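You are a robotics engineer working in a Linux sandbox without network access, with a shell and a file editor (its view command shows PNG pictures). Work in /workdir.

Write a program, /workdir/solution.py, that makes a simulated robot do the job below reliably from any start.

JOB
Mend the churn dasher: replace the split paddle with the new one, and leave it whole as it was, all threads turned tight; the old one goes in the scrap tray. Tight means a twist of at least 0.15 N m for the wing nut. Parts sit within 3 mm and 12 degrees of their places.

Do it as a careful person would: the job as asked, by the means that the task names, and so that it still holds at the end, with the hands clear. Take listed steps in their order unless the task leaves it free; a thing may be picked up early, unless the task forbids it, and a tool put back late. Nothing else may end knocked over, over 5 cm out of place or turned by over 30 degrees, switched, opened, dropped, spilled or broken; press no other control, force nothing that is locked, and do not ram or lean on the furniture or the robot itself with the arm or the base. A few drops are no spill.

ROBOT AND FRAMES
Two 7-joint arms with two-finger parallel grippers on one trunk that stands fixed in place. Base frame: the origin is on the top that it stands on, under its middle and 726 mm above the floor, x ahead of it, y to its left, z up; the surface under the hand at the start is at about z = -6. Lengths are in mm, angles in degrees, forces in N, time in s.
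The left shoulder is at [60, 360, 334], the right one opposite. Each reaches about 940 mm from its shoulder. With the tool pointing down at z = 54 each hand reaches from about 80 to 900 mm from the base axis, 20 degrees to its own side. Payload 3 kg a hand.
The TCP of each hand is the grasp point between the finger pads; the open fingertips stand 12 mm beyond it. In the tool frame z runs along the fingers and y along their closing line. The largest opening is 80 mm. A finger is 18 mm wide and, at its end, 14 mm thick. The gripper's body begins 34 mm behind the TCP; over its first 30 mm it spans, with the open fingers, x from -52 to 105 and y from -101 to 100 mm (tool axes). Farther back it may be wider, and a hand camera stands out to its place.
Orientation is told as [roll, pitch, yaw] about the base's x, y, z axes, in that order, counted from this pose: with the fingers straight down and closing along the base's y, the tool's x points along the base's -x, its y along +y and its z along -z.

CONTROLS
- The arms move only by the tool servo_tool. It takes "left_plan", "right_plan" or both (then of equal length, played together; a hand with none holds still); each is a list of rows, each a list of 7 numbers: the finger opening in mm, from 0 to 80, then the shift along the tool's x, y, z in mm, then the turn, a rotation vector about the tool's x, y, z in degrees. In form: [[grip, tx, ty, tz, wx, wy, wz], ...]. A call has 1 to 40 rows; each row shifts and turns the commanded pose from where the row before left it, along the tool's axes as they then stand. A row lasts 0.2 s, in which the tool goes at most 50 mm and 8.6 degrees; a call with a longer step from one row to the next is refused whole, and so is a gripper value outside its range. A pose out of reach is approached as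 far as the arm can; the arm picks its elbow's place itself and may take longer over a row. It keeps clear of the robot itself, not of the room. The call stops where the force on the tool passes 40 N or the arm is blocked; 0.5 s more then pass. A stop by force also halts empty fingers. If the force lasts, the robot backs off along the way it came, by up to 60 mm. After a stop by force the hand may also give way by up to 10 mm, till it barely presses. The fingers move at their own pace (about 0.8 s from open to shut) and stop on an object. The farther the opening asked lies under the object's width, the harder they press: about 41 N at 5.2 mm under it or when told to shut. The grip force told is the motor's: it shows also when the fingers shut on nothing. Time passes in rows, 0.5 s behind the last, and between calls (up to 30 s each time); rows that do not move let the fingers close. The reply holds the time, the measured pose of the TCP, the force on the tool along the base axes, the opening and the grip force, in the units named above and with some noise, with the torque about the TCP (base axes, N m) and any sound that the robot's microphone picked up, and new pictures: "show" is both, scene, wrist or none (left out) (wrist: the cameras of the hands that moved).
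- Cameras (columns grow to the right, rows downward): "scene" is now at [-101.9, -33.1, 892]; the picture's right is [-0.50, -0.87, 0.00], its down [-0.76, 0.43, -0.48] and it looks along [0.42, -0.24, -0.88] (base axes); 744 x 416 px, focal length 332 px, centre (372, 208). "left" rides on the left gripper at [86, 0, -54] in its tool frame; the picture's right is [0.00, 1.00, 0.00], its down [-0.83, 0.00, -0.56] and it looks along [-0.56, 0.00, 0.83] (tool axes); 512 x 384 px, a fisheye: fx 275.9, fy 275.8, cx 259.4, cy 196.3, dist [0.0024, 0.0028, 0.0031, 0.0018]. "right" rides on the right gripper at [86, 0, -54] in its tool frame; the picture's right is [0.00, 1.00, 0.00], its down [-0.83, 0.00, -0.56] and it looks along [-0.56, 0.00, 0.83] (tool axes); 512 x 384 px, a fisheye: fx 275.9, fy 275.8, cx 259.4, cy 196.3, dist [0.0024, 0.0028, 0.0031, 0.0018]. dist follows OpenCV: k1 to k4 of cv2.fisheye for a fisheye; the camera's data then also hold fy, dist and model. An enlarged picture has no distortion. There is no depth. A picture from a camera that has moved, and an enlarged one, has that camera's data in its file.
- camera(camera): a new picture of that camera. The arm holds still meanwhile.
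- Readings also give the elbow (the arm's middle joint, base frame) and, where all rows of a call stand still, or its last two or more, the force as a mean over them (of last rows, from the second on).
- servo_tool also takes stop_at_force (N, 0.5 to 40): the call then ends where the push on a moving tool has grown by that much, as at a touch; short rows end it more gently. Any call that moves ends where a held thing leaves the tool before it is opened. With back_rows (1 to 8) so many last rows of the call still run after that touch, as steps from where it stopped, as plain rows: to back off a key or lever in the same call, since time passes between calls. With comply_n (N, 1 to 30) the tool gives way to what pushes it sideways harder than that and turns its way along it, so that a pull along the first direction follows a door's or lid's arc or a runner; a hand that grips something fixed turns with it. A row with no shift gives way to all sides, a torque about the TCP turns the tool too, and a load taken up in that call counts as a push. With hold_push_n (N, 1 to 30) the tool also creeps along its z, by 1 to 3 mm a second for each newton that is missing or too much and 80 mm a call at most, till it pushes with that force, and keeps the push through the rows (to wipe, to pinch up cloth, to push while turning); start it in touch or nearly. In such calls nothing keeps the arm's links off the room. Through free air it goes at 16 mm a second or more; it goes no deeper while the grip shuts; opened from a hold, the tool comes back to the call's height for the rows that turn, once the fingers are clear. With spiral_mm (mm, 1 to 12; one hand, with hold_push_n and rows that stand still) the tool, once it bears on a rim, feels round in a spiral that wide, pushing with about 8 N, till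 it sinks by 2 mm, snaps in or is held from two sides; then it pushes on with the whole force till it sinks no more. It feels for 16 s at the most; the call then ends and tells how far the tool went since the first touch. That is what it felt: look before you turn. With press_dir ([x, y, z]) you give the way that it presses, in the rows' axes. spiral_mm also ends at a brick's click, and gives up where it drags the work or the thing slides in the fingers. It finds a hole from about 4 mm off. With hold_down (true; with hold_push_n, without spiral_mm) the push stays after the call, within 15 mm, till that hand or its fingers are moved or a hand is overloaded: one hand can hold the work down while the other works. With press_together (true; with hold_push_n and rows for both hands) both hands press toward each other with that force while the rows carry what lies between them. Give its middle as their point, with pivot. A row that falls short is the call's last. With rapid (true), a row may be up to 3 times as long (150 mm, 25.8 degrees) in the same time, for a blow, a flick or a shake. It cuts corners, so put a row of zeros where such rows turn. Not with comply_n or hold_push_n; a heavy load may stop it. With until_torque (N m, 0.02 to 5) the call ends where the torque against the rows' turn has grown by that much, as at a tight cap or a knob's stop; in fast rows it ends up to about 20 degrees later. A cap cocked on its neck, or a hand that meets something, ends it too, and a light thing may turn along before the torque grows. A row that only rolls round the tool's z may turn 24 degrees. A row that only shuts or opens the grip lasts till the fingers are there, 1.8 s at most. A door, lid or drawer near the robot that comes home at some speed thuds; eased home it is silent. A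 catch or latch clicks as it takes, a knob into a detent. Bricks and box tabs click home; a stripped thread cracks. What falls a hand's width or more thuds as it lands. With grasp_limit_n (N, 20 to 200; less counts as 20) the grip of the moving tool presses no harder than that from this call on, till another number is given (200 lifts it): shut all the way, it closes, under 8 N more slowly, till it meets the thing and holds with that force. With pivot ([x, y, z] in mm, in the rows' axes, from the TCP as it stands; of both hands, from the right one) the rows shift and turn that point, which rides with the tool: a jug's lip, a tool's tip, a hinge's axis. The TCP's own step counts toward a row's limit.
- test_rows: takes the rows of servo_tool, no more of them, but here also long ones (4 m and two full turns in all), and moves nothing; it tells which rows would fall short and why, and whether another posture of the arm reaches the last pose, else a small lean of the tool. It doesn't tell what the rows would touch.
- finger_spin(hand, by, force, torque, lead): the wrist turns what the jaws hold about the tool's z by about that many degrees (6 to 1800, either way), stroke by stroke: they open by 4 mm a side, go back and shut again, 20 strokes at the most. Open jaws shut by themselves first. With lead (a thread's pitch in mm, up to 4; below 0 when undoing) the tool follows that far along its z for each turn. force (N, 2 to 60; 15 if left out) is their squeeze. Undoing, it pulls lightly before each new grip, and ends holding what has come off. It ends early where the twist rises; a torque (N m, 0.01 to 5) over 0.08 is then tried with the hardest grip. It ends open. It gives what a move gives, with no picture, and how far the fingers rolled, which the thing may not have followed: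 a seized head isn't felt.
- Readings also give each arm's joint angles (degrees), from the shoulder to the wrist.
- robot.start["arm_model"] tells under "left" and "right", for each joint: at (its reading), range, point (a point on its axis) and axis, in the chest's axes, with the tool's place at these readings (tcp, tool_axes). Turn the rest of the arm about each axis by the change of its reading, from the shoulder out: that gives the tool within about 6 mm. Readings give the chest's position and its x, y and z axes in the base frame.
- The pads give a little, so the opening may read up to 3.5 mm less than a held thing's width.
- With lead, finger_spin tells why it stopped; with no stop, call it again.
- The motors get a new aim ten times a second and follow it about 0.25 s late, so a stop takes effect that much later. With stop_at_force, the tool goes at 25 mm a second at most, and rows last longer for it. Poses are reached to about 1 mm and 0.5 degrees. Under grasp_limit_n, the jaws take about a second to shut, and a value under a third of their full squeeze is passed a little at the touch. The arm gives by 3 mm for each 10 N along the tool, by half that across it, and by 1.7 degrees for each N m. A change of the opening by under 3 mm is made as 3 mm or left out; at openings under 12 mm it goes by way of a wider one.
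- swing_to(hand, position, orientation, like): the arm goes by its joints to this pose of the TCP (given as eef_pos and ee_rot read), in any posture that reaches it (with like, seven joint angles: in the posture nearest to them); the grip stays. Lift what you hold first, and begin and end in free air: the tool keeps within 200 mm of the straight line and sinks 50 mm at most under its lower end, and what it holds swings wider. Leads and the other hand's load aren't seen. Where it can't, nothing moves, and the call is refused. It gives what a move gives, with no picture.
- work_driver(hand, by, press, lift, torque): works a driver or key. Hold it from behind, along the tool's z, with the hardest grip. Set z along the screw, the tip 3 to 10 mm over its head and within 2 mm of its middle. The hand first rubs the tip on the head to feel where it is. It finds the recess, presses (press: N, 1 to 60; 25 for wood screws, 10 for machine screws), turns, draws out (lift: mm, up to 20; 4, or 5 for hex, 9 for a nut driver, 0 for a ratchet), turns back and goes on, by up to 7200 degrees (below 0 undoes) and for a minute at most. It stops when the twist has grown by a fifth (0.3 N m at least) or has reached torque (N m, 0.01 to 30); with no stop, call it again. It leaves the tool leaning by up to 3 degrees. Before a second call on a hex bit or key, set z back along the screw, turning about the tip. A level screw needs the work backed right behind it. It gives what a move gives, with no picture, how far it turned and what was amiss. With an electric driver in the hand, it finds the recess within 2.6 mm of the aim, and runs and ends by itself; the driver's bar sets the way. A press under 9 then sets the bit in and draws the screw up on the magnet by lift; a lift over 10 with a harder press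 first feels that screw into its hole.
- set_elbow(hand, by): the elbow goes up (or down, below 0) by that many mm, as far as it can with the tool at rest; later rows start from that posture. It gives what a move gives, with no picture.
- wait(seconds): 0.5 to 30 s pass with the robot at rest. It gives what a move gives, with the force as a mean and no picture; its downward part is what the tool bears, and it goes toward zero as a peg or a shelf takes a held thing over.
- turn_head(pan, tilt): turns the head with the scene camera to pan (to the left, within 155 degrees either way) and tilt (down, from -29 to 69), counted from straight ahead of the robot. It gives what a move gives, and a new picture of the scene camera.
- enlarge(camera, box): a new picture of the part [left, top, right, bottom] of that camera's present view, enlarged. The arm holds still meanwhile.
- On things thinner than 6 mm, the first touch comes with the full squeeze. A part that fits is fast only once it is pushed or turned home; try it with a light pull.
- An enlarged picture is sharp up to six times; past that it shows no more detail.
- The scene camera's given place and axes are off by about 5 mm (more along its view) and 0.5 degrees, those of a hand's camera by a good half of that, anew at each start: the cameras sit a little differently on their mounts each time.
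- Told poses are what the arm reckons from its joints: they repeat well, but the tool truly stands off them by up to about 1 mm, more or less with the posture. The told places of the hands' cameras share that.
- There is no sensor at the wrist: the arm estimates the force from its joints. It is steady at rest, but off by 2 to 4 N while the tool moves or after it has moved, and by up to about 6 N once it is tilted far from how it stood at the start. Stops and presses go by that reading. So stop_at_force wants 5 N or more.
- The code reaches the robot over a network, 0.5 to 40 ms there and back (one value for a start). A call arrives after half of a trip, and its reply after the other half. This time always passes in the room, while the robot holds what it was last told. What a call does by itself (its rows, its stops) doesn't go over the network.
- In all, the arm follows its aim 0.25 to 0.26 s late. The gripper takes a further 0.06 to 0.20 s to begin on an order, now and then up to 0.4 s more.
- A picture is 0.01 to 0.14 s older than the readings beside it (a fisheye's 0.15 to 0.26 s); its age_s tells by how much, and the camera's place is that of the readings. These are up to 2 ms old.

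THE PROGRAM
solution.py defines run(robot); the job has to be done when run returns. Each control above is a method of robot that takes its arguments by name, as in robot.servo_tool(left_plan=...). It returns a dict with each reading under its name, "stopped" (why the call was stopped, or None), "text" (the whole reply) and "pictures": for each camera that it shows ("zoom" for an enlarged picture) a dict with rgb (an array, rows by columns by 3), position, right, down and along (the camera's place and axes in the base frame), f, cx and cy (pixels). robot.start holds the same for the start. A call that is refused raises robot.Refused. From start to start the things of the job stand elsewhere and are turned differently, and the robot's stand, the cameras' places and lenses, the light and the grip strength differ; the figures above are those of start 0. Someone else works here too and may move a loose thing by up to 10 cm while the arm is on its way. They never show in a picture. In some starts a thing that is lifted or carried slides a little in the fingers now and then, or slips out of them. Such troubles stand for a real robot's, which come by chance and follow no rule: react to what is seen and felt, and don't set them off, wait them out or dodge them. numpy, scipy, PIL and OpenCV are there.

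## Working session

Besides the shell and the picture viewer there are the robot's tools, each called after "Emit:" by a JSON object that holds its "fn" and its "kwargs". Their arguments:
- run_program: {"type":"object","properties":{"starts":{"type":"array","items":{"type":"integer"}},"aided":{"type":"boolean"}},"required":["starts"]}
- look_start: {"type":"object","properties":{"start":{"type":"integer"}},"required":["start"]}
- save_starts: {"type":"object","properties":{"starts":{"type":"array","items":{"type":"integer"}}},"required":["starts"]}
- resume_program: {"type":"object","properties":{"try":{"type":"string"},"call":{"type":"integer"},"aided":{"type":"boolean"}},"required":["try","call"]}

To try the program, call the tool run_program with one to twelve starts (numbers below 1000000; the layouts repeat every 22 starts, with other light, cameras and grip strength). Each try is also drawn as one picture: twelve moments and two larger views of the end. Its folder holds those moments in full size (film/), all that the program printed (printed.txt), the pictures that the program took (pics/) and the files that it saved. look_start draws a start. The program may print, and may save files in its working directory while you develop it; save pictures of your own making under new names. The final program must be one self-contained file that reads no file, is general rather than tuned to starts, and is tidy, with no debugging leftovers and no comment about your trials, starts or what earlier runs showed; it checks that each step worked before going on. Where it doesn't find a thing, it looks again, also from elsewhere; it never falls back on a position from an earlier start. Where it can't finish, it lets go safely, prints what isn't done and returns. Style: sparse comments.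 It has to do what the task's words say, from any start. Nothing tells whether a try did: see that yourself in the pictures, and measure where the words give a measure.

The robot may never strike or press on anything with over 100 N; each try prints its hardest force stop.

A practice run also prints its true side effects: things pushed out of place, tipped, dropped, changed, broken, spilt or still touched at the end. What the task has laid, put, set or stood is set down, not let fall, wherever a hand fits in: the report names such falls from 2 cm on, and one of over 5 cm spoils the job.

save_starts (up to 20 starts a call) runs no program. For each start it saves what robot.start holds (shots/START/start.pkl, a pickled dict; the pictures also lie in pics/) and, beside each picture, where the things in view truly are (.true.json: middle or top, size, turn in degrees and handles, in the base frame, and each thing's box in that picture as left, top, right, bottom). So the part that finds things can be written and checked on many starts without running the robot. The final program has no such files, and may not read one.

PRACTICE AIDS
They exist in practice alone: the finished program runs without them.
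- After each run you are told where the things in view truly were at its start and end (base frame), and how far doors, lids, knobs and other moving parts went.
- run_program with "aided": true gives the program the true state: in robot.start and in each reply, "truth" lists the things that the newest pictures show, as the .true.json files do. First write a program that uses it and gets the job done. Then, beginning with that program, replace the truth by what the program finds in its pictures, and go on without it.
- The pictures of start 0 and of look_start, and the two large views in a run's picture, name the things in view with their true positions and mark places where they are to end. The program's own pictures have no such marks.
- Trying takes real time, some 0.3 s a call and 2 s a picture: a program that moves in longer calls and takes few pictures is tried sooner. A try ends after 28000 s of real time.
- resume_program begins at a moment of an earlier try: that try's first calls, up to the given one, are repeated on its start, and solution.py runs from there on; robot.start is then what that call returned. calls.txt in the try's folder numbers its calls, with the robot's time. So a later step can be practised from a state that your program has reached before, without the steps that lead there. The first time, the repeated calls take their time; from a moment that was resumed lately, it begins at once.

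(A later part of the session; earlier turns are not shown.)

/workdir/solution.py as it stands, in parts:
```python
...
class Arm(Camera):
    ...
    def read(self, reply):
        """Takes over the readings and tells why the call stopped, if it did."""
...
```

Emit:
{"fn": "run_program", "kwargs": {"starts": [3023,3024,3025,3026,3027,3028,3029,3030,3031,3032,3033]}}

```text
start 3023: the program ran to its end; ended at 667 s after 432 calls; force stops 0; side effects: none; picture: runs/097_start3023/film.png
truly, at the start (base frame, mm): paddle middle [173.0, 37.0, 15.0], turned 43.0 degrees; spacer middle [287.0, 274.0, 120.0], turned -97.0 degrees; paddle middle [287.0, 274.0, 145.0], turned -7.0 degrees; brass collar middle [287.0, 274.0, 167.0], turned -97.0 degrees; wing nut middle [287.0, 274.0, 181.0], turned -97.0 degrees; split paddle middle [287.0, 274.0, 95.0], turned -97.0 degrees; dash scrap top [116.0, -168.0, 1.0], turned -113.0 degrees; leaflet middle [560.0, -64.0, 129.0], turned -107.0 degrees
truly, at the end (base frame, mm): paddle middle [288.0, 274.0, 95.0], turned -97.0 degrees; spacer middle [287.0, 274.0, 120.0], turned -89.0 degrees; paddle middle [287.0, 274.0, 145.0], turned -3.0 degrees; brass collar middle [288.0, 275.0, 167.0], turned -136.0 degrees; wing nut middle [287.0, 274.0, 181.0], turned -173.0 degrees; split paddle middle [116.0, -168.0, 19.0], turned 67.0 degrees; dash scrap top [116.0, -168.0, 1.0], turned -113.0 degrees
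The dasher is mended and the split paddle is in the scrap tray.

start 3024: the program ran to its end; ended at 715 s after 464 calls; force stops 0; side effects: none; picture: runs/097_start3024/film.png
truly, at the start (base frame, mm): paddle middle [447.0, 255.0, 12.0], turned 113.0 degrees; spacer middle [388.0, 403.0, 117.0], turned -133.0 degrees; paddle middle [388.0, 403.0, 142.0], turned -43.0 degrees; brass collar middle [388.0, 403.0, 164.0], turned -133.0 degrees; wing nut middle [388.0, 403.0, 178.0], turned -133.0 degrees; split paddle middle [388.0, 403.0, 92.0], turned -133.0 degrees; dash scrap top [208.0, 182.0, -2.0], turned -112.0 degrees; leaflet middle [523.0, -9.0, 127.0], turned -122.0 degrees
truly, at the end (base frame, mm): paddle middle [388.0, 403.0, 92.0], turned 45.0 degrees; spacer middle [388.0, 403.0, 117.0], turned 72.0 degrees; paddle middle [389.0, 403.0, 142.0], turned -46.0 degrees; brass collar middle [389.0, 403.0, 164.0], turned -144.0 degrees; wing nut middle [388.0, 403.0, 178.0], turned -30.0 degrees; split paddle middle [208.0, 182.0, 16.0], turned -112.0 degrees; dash scrap top [208.0, 182.0, -2.0], turned -112.0 degrees
The dasher is mended and the split paddle is in the scrap tray.

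start 3025: the program ran to its end; ended at 790 s after 526 calls; force stops 1, the hardest at 40 N; side effects: none; picture: runs/097_start3025/film.png
truly, at the start (base frame, mm): paddle middle [91.0, 45.0, 15.0], turned -80.0 degrees; spacer middle [216.0, 132.0, 120.0], turned -88.0 degrees; paddle middle [216.0, 132.0, 145.0], turned 2.0 degrees; brass collar middle [216.0, 132.0, 167.0], turned -88.0 degrees; wing nut middle [216.0, 132.0, 181.0], turned -88.0 degrees; split paddle middle [216.0, 132.0, 95.0], turned -88.0 degrees; dash scrap top [369.0, -310.0, 1.0], turned -97.0 degrees; leaflet middle [602.0, -92.0, 130.0], turned -92.0 degrees
truly, at the end (base frame, mm): paddle middle [216.0, 132.0, 95.0], turned -87.0 degrees; spacer middle [216.0, 132.0, 120.0], turned -124.0 degrees; paddle middle [216.0, 132.0, 145.0], turned 7.0 degrees; brass collar middle [216.0, 132.0, 167.0], turned -98.0 degrees; wing nut middle [216.0, 132.0, 181.0], turned -158.0 degrees; split paddle middle [369.0, -309.0, 19.0], turned -96.0 degrees; dash scrap top [369.0, -310.0, 1.0], turned -97.0 degrees
Trying again: the new paddle is not where it was.
Trying again: the new paddle slipped out of the fingers.
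The dasher is mended and the split paddle is in the scrap tray.

start 3026: the program ran to its end; ended at 644 s after 436 calls; force stops 0; side effects: none; picture: runs/097_start3026/film.png
truly, at the start (base frame, mm): paddle middle [346.0, 255.0, 9.0], turned 98.0 degrees; spacer middle [235.0, 298.0, 113.0], turned -96.0 degrees; paddle middle [235.0, 298.0, 138.0], turned -6.0 degrees; brass collar middle [235.0, 298.0, 160.0], turned -96.0 degrees; wing nut middle [235.0, 298.0, 174.0], turned -96.0 degrees; split paddle middle [235.0, 298.0, 88.0], turned -96.0 degrees; dash scrap top [183.0, -99.0, -5.0], turned -82.0 degrees; leaflet middle [625.0, 139.0, 123.0], turned -99.0 degrees
truly, at the end (base frame, mm): paddle middle [235.0, 298.0, 89.0], turned 84.0 degrees; spacer middle [235.0, 297.0, 113.0], turned -131.0 degrees; paddle middle [235.0, 298.0, 138.0], turned -2.0 degrees; brass collar middle [236.0, 298.0, 160.0], turned -36.0 degrees; wing nut middle [235.0, 298.0, 174.0], turned -146.0 degrees; split paddle middle [185.0, -99.0, 13.0], turned -46.0 degrees; dash scrap top [184.0, -99.0, -5.0], turned -81.0 degrees
The dasher is mended and the split paddle is in the scrap tray.

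start 3027: the program ran to its end; ended at 676 s after 434 calls; force stops 0; side effects: none; picture: runs/097_start3027/film.png
truly, at the start (base frame, mm): paddle middle [165.0, -151.0, 16.0], turned -105.0 degrees; paddle middle [217.0, 105.0, 146.0], turned -4.0 degrees; wing nut middle [217.0, 105.0, 182.0], turned -94.0 degrees; split paddle middle [217.0, 105.0, 96.0], turned -94.0 degrees; dash scrap top [307.0, -303.0, 2.0], turned -62.0 degrees; leaflet middle [576.0, -124.0, 131.0], turned -80.0 degrees
truly, at the end (base frame, mm): paddle middle [217.0, 105.0, 96.0], turned -95.0 degrees; spacer middle [217.0, 104.0, 121.0], turned -67.0 degrees; paddle middle [217.0, 105.0, 146.0], turned -4.0 degrees; brass collar middle [217.0, 105.0, 168.0], turned -63.0 degrees; wing nut middle [217.0, 105.0, 182.0], turned 121.0 degrees; split paddle middle [307.0, -303.0, 20.0], turned 154.0 degrees; dash scrap top [307.0, -303.0, 2.0], turned -62.0 degrees
The dasher is mended and the split paddle is in the scrap tray.

start 3028: the program ran to its end; ended at 790 s after 494 calls; force stops 0; side effects: none; picture: runs/097_start3028/film.png
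truly, at the start (base frame, mm): paddle middle [243.0, 283.0, 17.0], turned -131.0 degrees; spacer middle [390.0, 406.0, 122.0], turned -132.0 degrees; paddle middle [390.0, 406.0, 147.0], turned -42.0 degrees; brass collar middle [390.0, 406.0, 169.0], turned -132.0 degrees; wing nut middle [390.0, 406.0, 183.0], turned -132.0 degrees; split paddle middle [390.0, 406.0, 97.0], turned -132.0 degrees; dash scrap top [116.0, 102.0, 3.0], turned -133.0 degrees; leaflet middle [465.0, 112.0, 131.0], turned -129.0 degrees
truly, at the end (base frame, mm): paddle middle [390.0, 407.0, 97.0], turned 45.0 degrees; spacer middle [391.0, 406.0, 122.0], turned 71.0 degrees; paddle middle [390.0, 406.0, 147.0], turned -49.0 degrees; brass collar middle [390.0, 406.0, 168.0], turned -168.0 degrees; wing nut middle [390.0, 406.0, 182.0], turned -49.0 degrees; split paddle middle [116.0, 102.0, 21.0], turned -134.0 degrees; dash scrap top [116.0, 102.0, 3.0], turned -133.0 degrees
The dasher is mended and the split paddle is in the scrap tray.

start 3029: the program ran to its end; ended at 737 s after 470 calls; force stops 0; side effects: none; picture: runs/097_start3029/film.png
truly, at the start (base frame, mm): paddle middle [271.0, -135.0, 11.0], turned 110.0 degrees; spacer middle [123.0, -79.0, 115.0], turned -38.0 degrees; paddle middle [123.0, -79.0, 140.0], turned 52.0 degrees; brass collar middle [123.0, -79.0, 162.0], turned -38.0 degrees; wing nut middle [123.0, -79.0, 176.0], turned -38.0 degrees; split paddle middle [123.0, -79.0, 90.0], turned -38.0 degrees; dash scrap top [514.0, -271.0, -3.0], turned -38.0 degrees; leaflet middle [566.0, -16.0, 125.0], turned -50.0 degrees
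truly, at the end (base frame, mm): paddle middle [123.0, -79.0, 91.0], turned 140.0 degrees; spacer middle [124.0, -79.0, 116.0], turned -99.0 degrees; paddle middle [123.0, -79.0, 140.0], turned 50.0 degrees; brass collar middle [123.0, -79.0, 162.0], turned -46.0 degrees; wing nut middle [123.0, -79.0, 176.0], turned -138.0 degrees; split paddle middle [514.0, -270.0, 15.0], turned 143.0 degrees; dash scrap top [514.0, -271.0, -3.0], turned -38.0 degrees
Trying again: the spacer is not where it was.
The dasher is mended and the split paddle is in the scrap tray.

start 3030: the program ran to its end; ended at 683 s after 452 calls; force stops 0; side effects: none; picture: runs/097_start3030/film.png
truly, at the start (base frame, mm): paddle middle [152.0, -29.0, 14.0], turned 108.0 degrees; spacer middle [228.0, 152.0, 119.0], turned -87.0 degrees; paddle middle [228.0, 152.0, 144.0], turned 3.0 degrees; wing nut middle [228.0, 152.0, 180.0], turned -87.0 degrees; split paddle middle [228.0, 152.0, 94.0], turned -87.0 degrees; dash scrap top [252.0, -398.0, 0.0], turned -117.0 degrees
truly, at the end (base frame, mm): paddle middle [228.0, 152.0, 94.0], turned 92.0 degrees; spacer middle [228.0, 152.0, 119.0], turned -95.0 degrees; paddle middle [228.0, 152.0, 144.0], turned 6.0 degrees; brass collar middle [229.0, 152.0, 166.0], turned -96.0 degrees; wing nut middle [228.0, 152.0, 180.0], turned -153.0 degrees; split paddle middle [252.0, -398.0, 18.0], turned -149.0 degrees; dash scrap top [252.0, -398.0, 0.0], turned -117.0 degrees
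The dasher is mended and the split paddle is in the scrap tray.

start 3031: the program ran to its end; ended at 865 s after 564 calls; force stops 0; side effects: none; picture: runs/097_start3031/film.png
truly, at the start (base frame, mm): paddle middle [285.0, -162.0, 8.0], turned 124.0 degrees; paddle middle [124.0, -99.0, 138.0], turned 51.0 degrees; brass collar middle [124.0, -99.0, 160.0], turned -39.0 degrees; wing nut middle [124.0, -99.0, 174.0], turned -39.0 degrees; split paddle middle [124.0, -99.0, 88.0], turned -39.0 degrees; dash scrap top [547.0, -372.0, -6.0], turned -53.0 degrees; leaflet middle [552.0, 10.0, 123.0], turned -39.0 degrees
truly, at the end (base frame, mm): paddle middle [124.0, -99.0, 88.0], turned 139.0 degrees; spacer middle [125.0, -99.0, 113.0], turned 24.0 degrees; paddle middle [124.0, -99.0, 138.0], turned 48.0 degrees; brass collar middle [125.0, -98.0, 160.0], turned -71.0 degrees; wing nut middle [124.0, -99.0, 174.0], turned 36.0 degrees; split paddle middle [547.0, -373.0, 12.0], turned 128.0 degrees; dash scrap top [547.0, -372.0, -6.0], turned -53.0 degrees
Trying again: the new paddle slipped out of the fingers.
Trying again: the spacer is not where it was.
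Trying again: the wing nut slipped out of the fingers.
The dasher is mended and the split paddle is in the scrap tray.

start 3032: the program ran to its end; ended at 711 s after 471 calls; force stops 0; side effects: none; picture: runs/097_start3032/film.png
truly, at the start (base frame, mm): paddle middle [329.0, -366.0, 11.0], turned 109.0 degrees; spacer middle [115.0, -87.0, 116.0], turned -40.0 degrees; paddle middle [115.0, -87.0, 141.0], turned 50.0 degrees; brass collar middle [115.0, -87.0, 163.0], turned -40.0 degrees; wing nut middle [115.0, -87.0, 177.0], turned -40.0 degrees; split paddle middle [115.0, -87.0, 91.0], turned -40.0 degrees; dash scrap top [526.0, -427.0, -3.0], turned -47.0 degrees; leaflet middle [517.0, -64.0, 126.0], turned -58.0 degrees
truly, at the end (base frame, mm): paddle middle [115.0, -88.0, 91.0], turned -40.0 degrees; paddle middle [115.0, -88.0, 141.0], turned 53.0 degrees; brass collar middle [114.0, -88.0, 163.0], turned -40.0 degrees; wing nut middle [115.0, -87.0, 177.0], turned 167.0 degrees; split paddle middle [515.0, -415.0, 15.0], turned 133.0 degrees; dash scrap top [526.0, -427.0, -3.0], turned -47.0 degrees
Trying again: the left arm has no room to go on from here.
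The dasher is mended and the split paddle is in the scrap tray.

start 3033: the program ran to its end; ended at 729 s after 456 calls; force stops 0; side effects: none; picture: runs/097_start3033/film.png
truly, at the start (base frame, mm): paddle middle [84.0, -81.0, 15.0], turned 107.0 degrees; spacer middle [267.0, 168.0, 119.0], turned -93.0 degrees; paddle middle [267.0, 168.0, 144.0], turned -3.0 degrees; brass collar middle [267.0, 168.0, 166.0], turned -93.0 degrees; wing nut middle [267.0, 168.0, 180.0], turned -93.0 degrees; split paddle middle [267.0, 168.0, 95.0], turned -93.0 degrees; dash scrap top [259.0, -421.0, 1.0], turned -128.0 degrees; leaflet middle [597.0, 28.0, 129.0], turned -96.0 degrees
truly, at the end (base frame, mm): paddle middle [266.0, 168.0, 95.0], turned 88.0 degrees; spacer middle [267.0, 167.0, 120.0], turned -92.0 degrees; paddle middle [267.0, 168.0, 145.0], turned 1.0 degrees; brass collar middle [267.0, 168.0, 167.0], turned -100.0 degrees; wing nut middle [267.0, 168.0, 180.0], turned -174.0 degrees; split paddle middle [270.0, -407.0, 19.0], turned 55.0 degrees; dash scrap top [259.0, -421.0, 1.0], turned -128.0 degrees
The dasher is mended and the split paddle is in the scrap tray.
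```

View /workdir/runs/096_start3015/film.png

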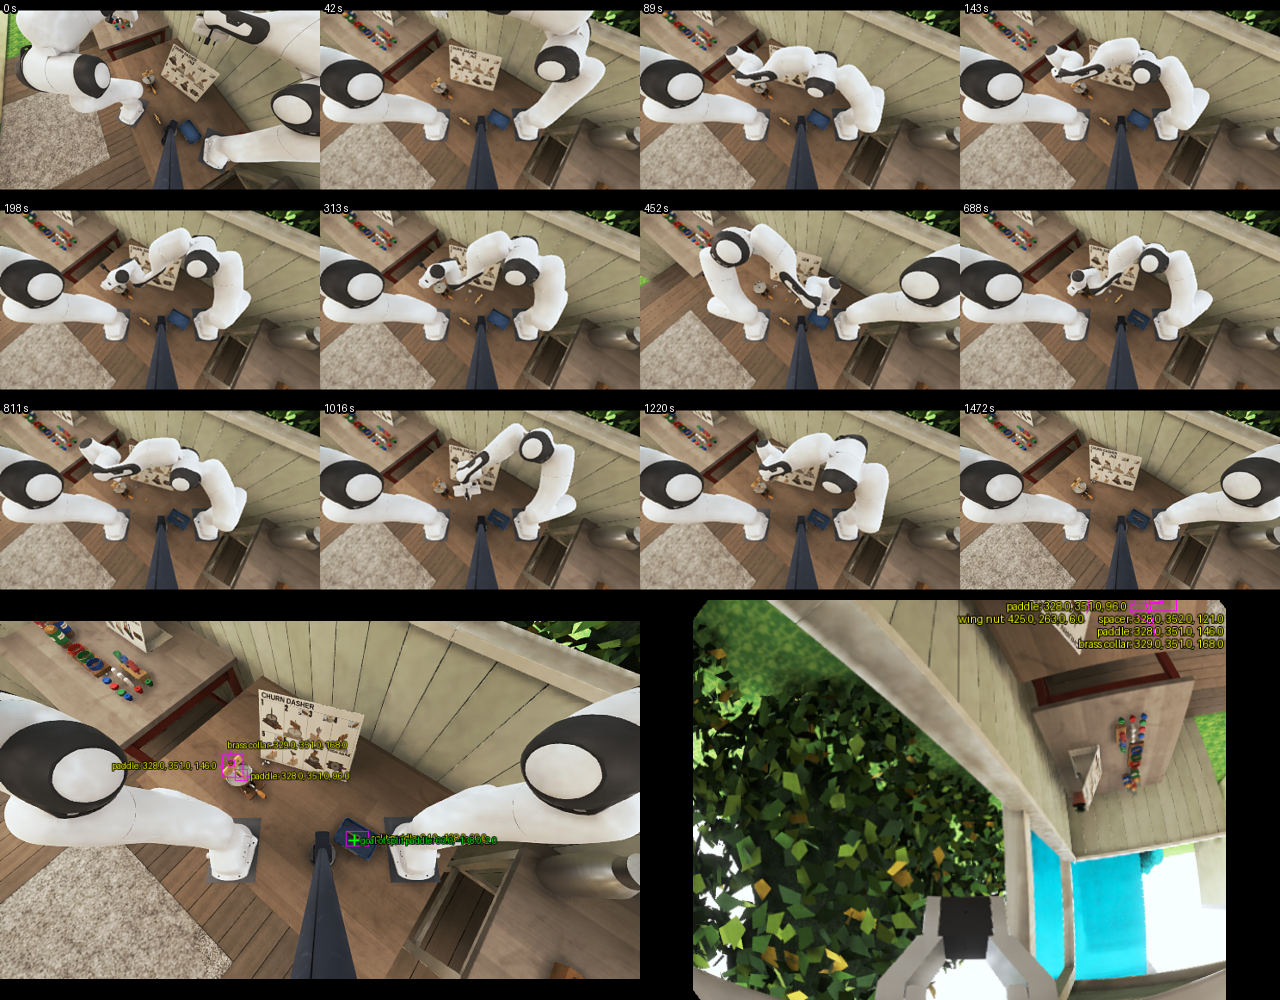

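View /workdir/runs/097_start3031/film.png

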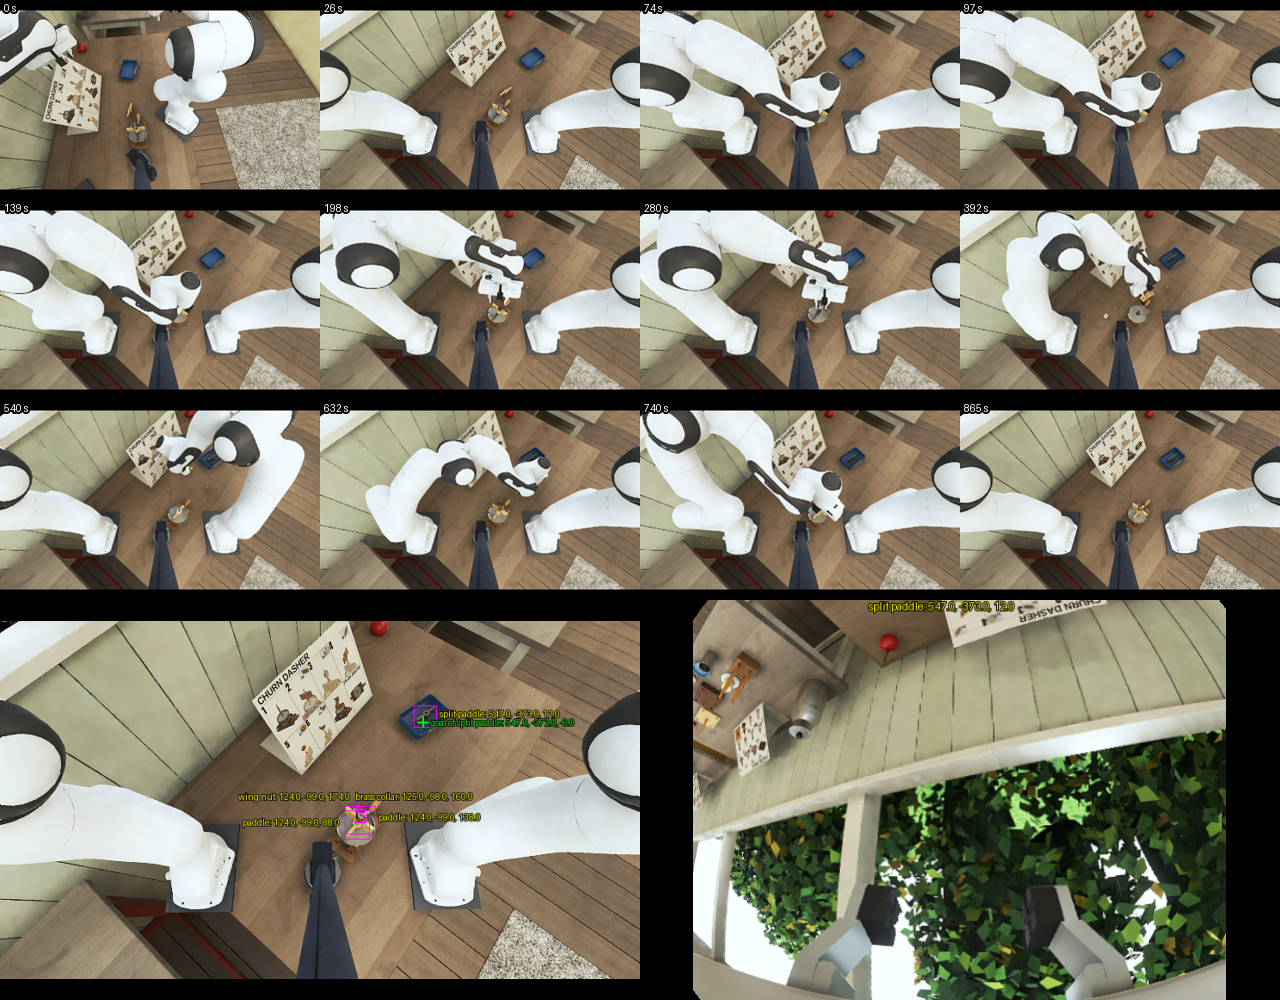

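```bash
cd /workdir && md5sum solution.py runs/097_start3033/solution.py; grep -l "slipped" runs/09[67]*/printed.txt | wc -l; cat runs/09[67]*/printed.txt | grep -c slipped; grep -c slipped runs/096_start3015/printed.txt; grep -n "#" solution.py | cut -c1-150; grep -n "print(\|open(\|pickle\|truth" solution.py
```

```text
f1cbccb3714809c44fbcf40b5253e434  solution.py
f1cbccb3714809c44fbcf40b5253e434  runs/097_start3033/solution.py
8
16
5
14:REST = (24, -15, 0, 50, 0, 110, 0)  # joint angles that lift an arm out of the head camera's way
15:TIP = 182.5  # height of the shaft's tip over the table
19:DRAG = 4  # degrees that the nut takes the upper paddle along as it comes tight
83:# Balls that cover each link of the right arm, the tool last: x, y, z, radius. The left arm is its mirror image.
98:SPARE = np.array([13, 10, 14, 13, 11, 8, 7])  # nearer to a joint's limit than this, a swing may end in another posture
651:# T is the tool's pose in the part's frame once it holds it, and take the pose in which it closes on it.
652:# Only a neat grasp serves at the shaft.
851:STEEP = 52  # with the upper arm leaning more than this, a swing keeps less well to its way
852:SWEEP = np.array([3, 3, 3, 2, 2, 1, 1])  # how much room a turn of each joint takes
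1068:            short = max(self.table + 14 - T[2, 3], 0) * (part.pose is None)  # the fingertips may land first
1460:        print(f"Trying again: {setback}.")
1840:        print(f"Stopped: {trouble}. Not done: {', '.join(mender.left_to_do())}.")
1842:        print("The dasher is mended and the split paddle is in the scrap tray.")
```

```bash
cd /workdir && md5sum solution.py && wc -l solution.py && python3 -c "import ast;ast.parse(open('solution.py').read());print('parses')" && grep -nE "open\(|imread|imwrite|pickle|truth|np\.load|np\.save" solution.py | head
```

```text
f1cbccb3714809c44fbcf40b5253e434  solution.py
1843 solution.py
parses
```

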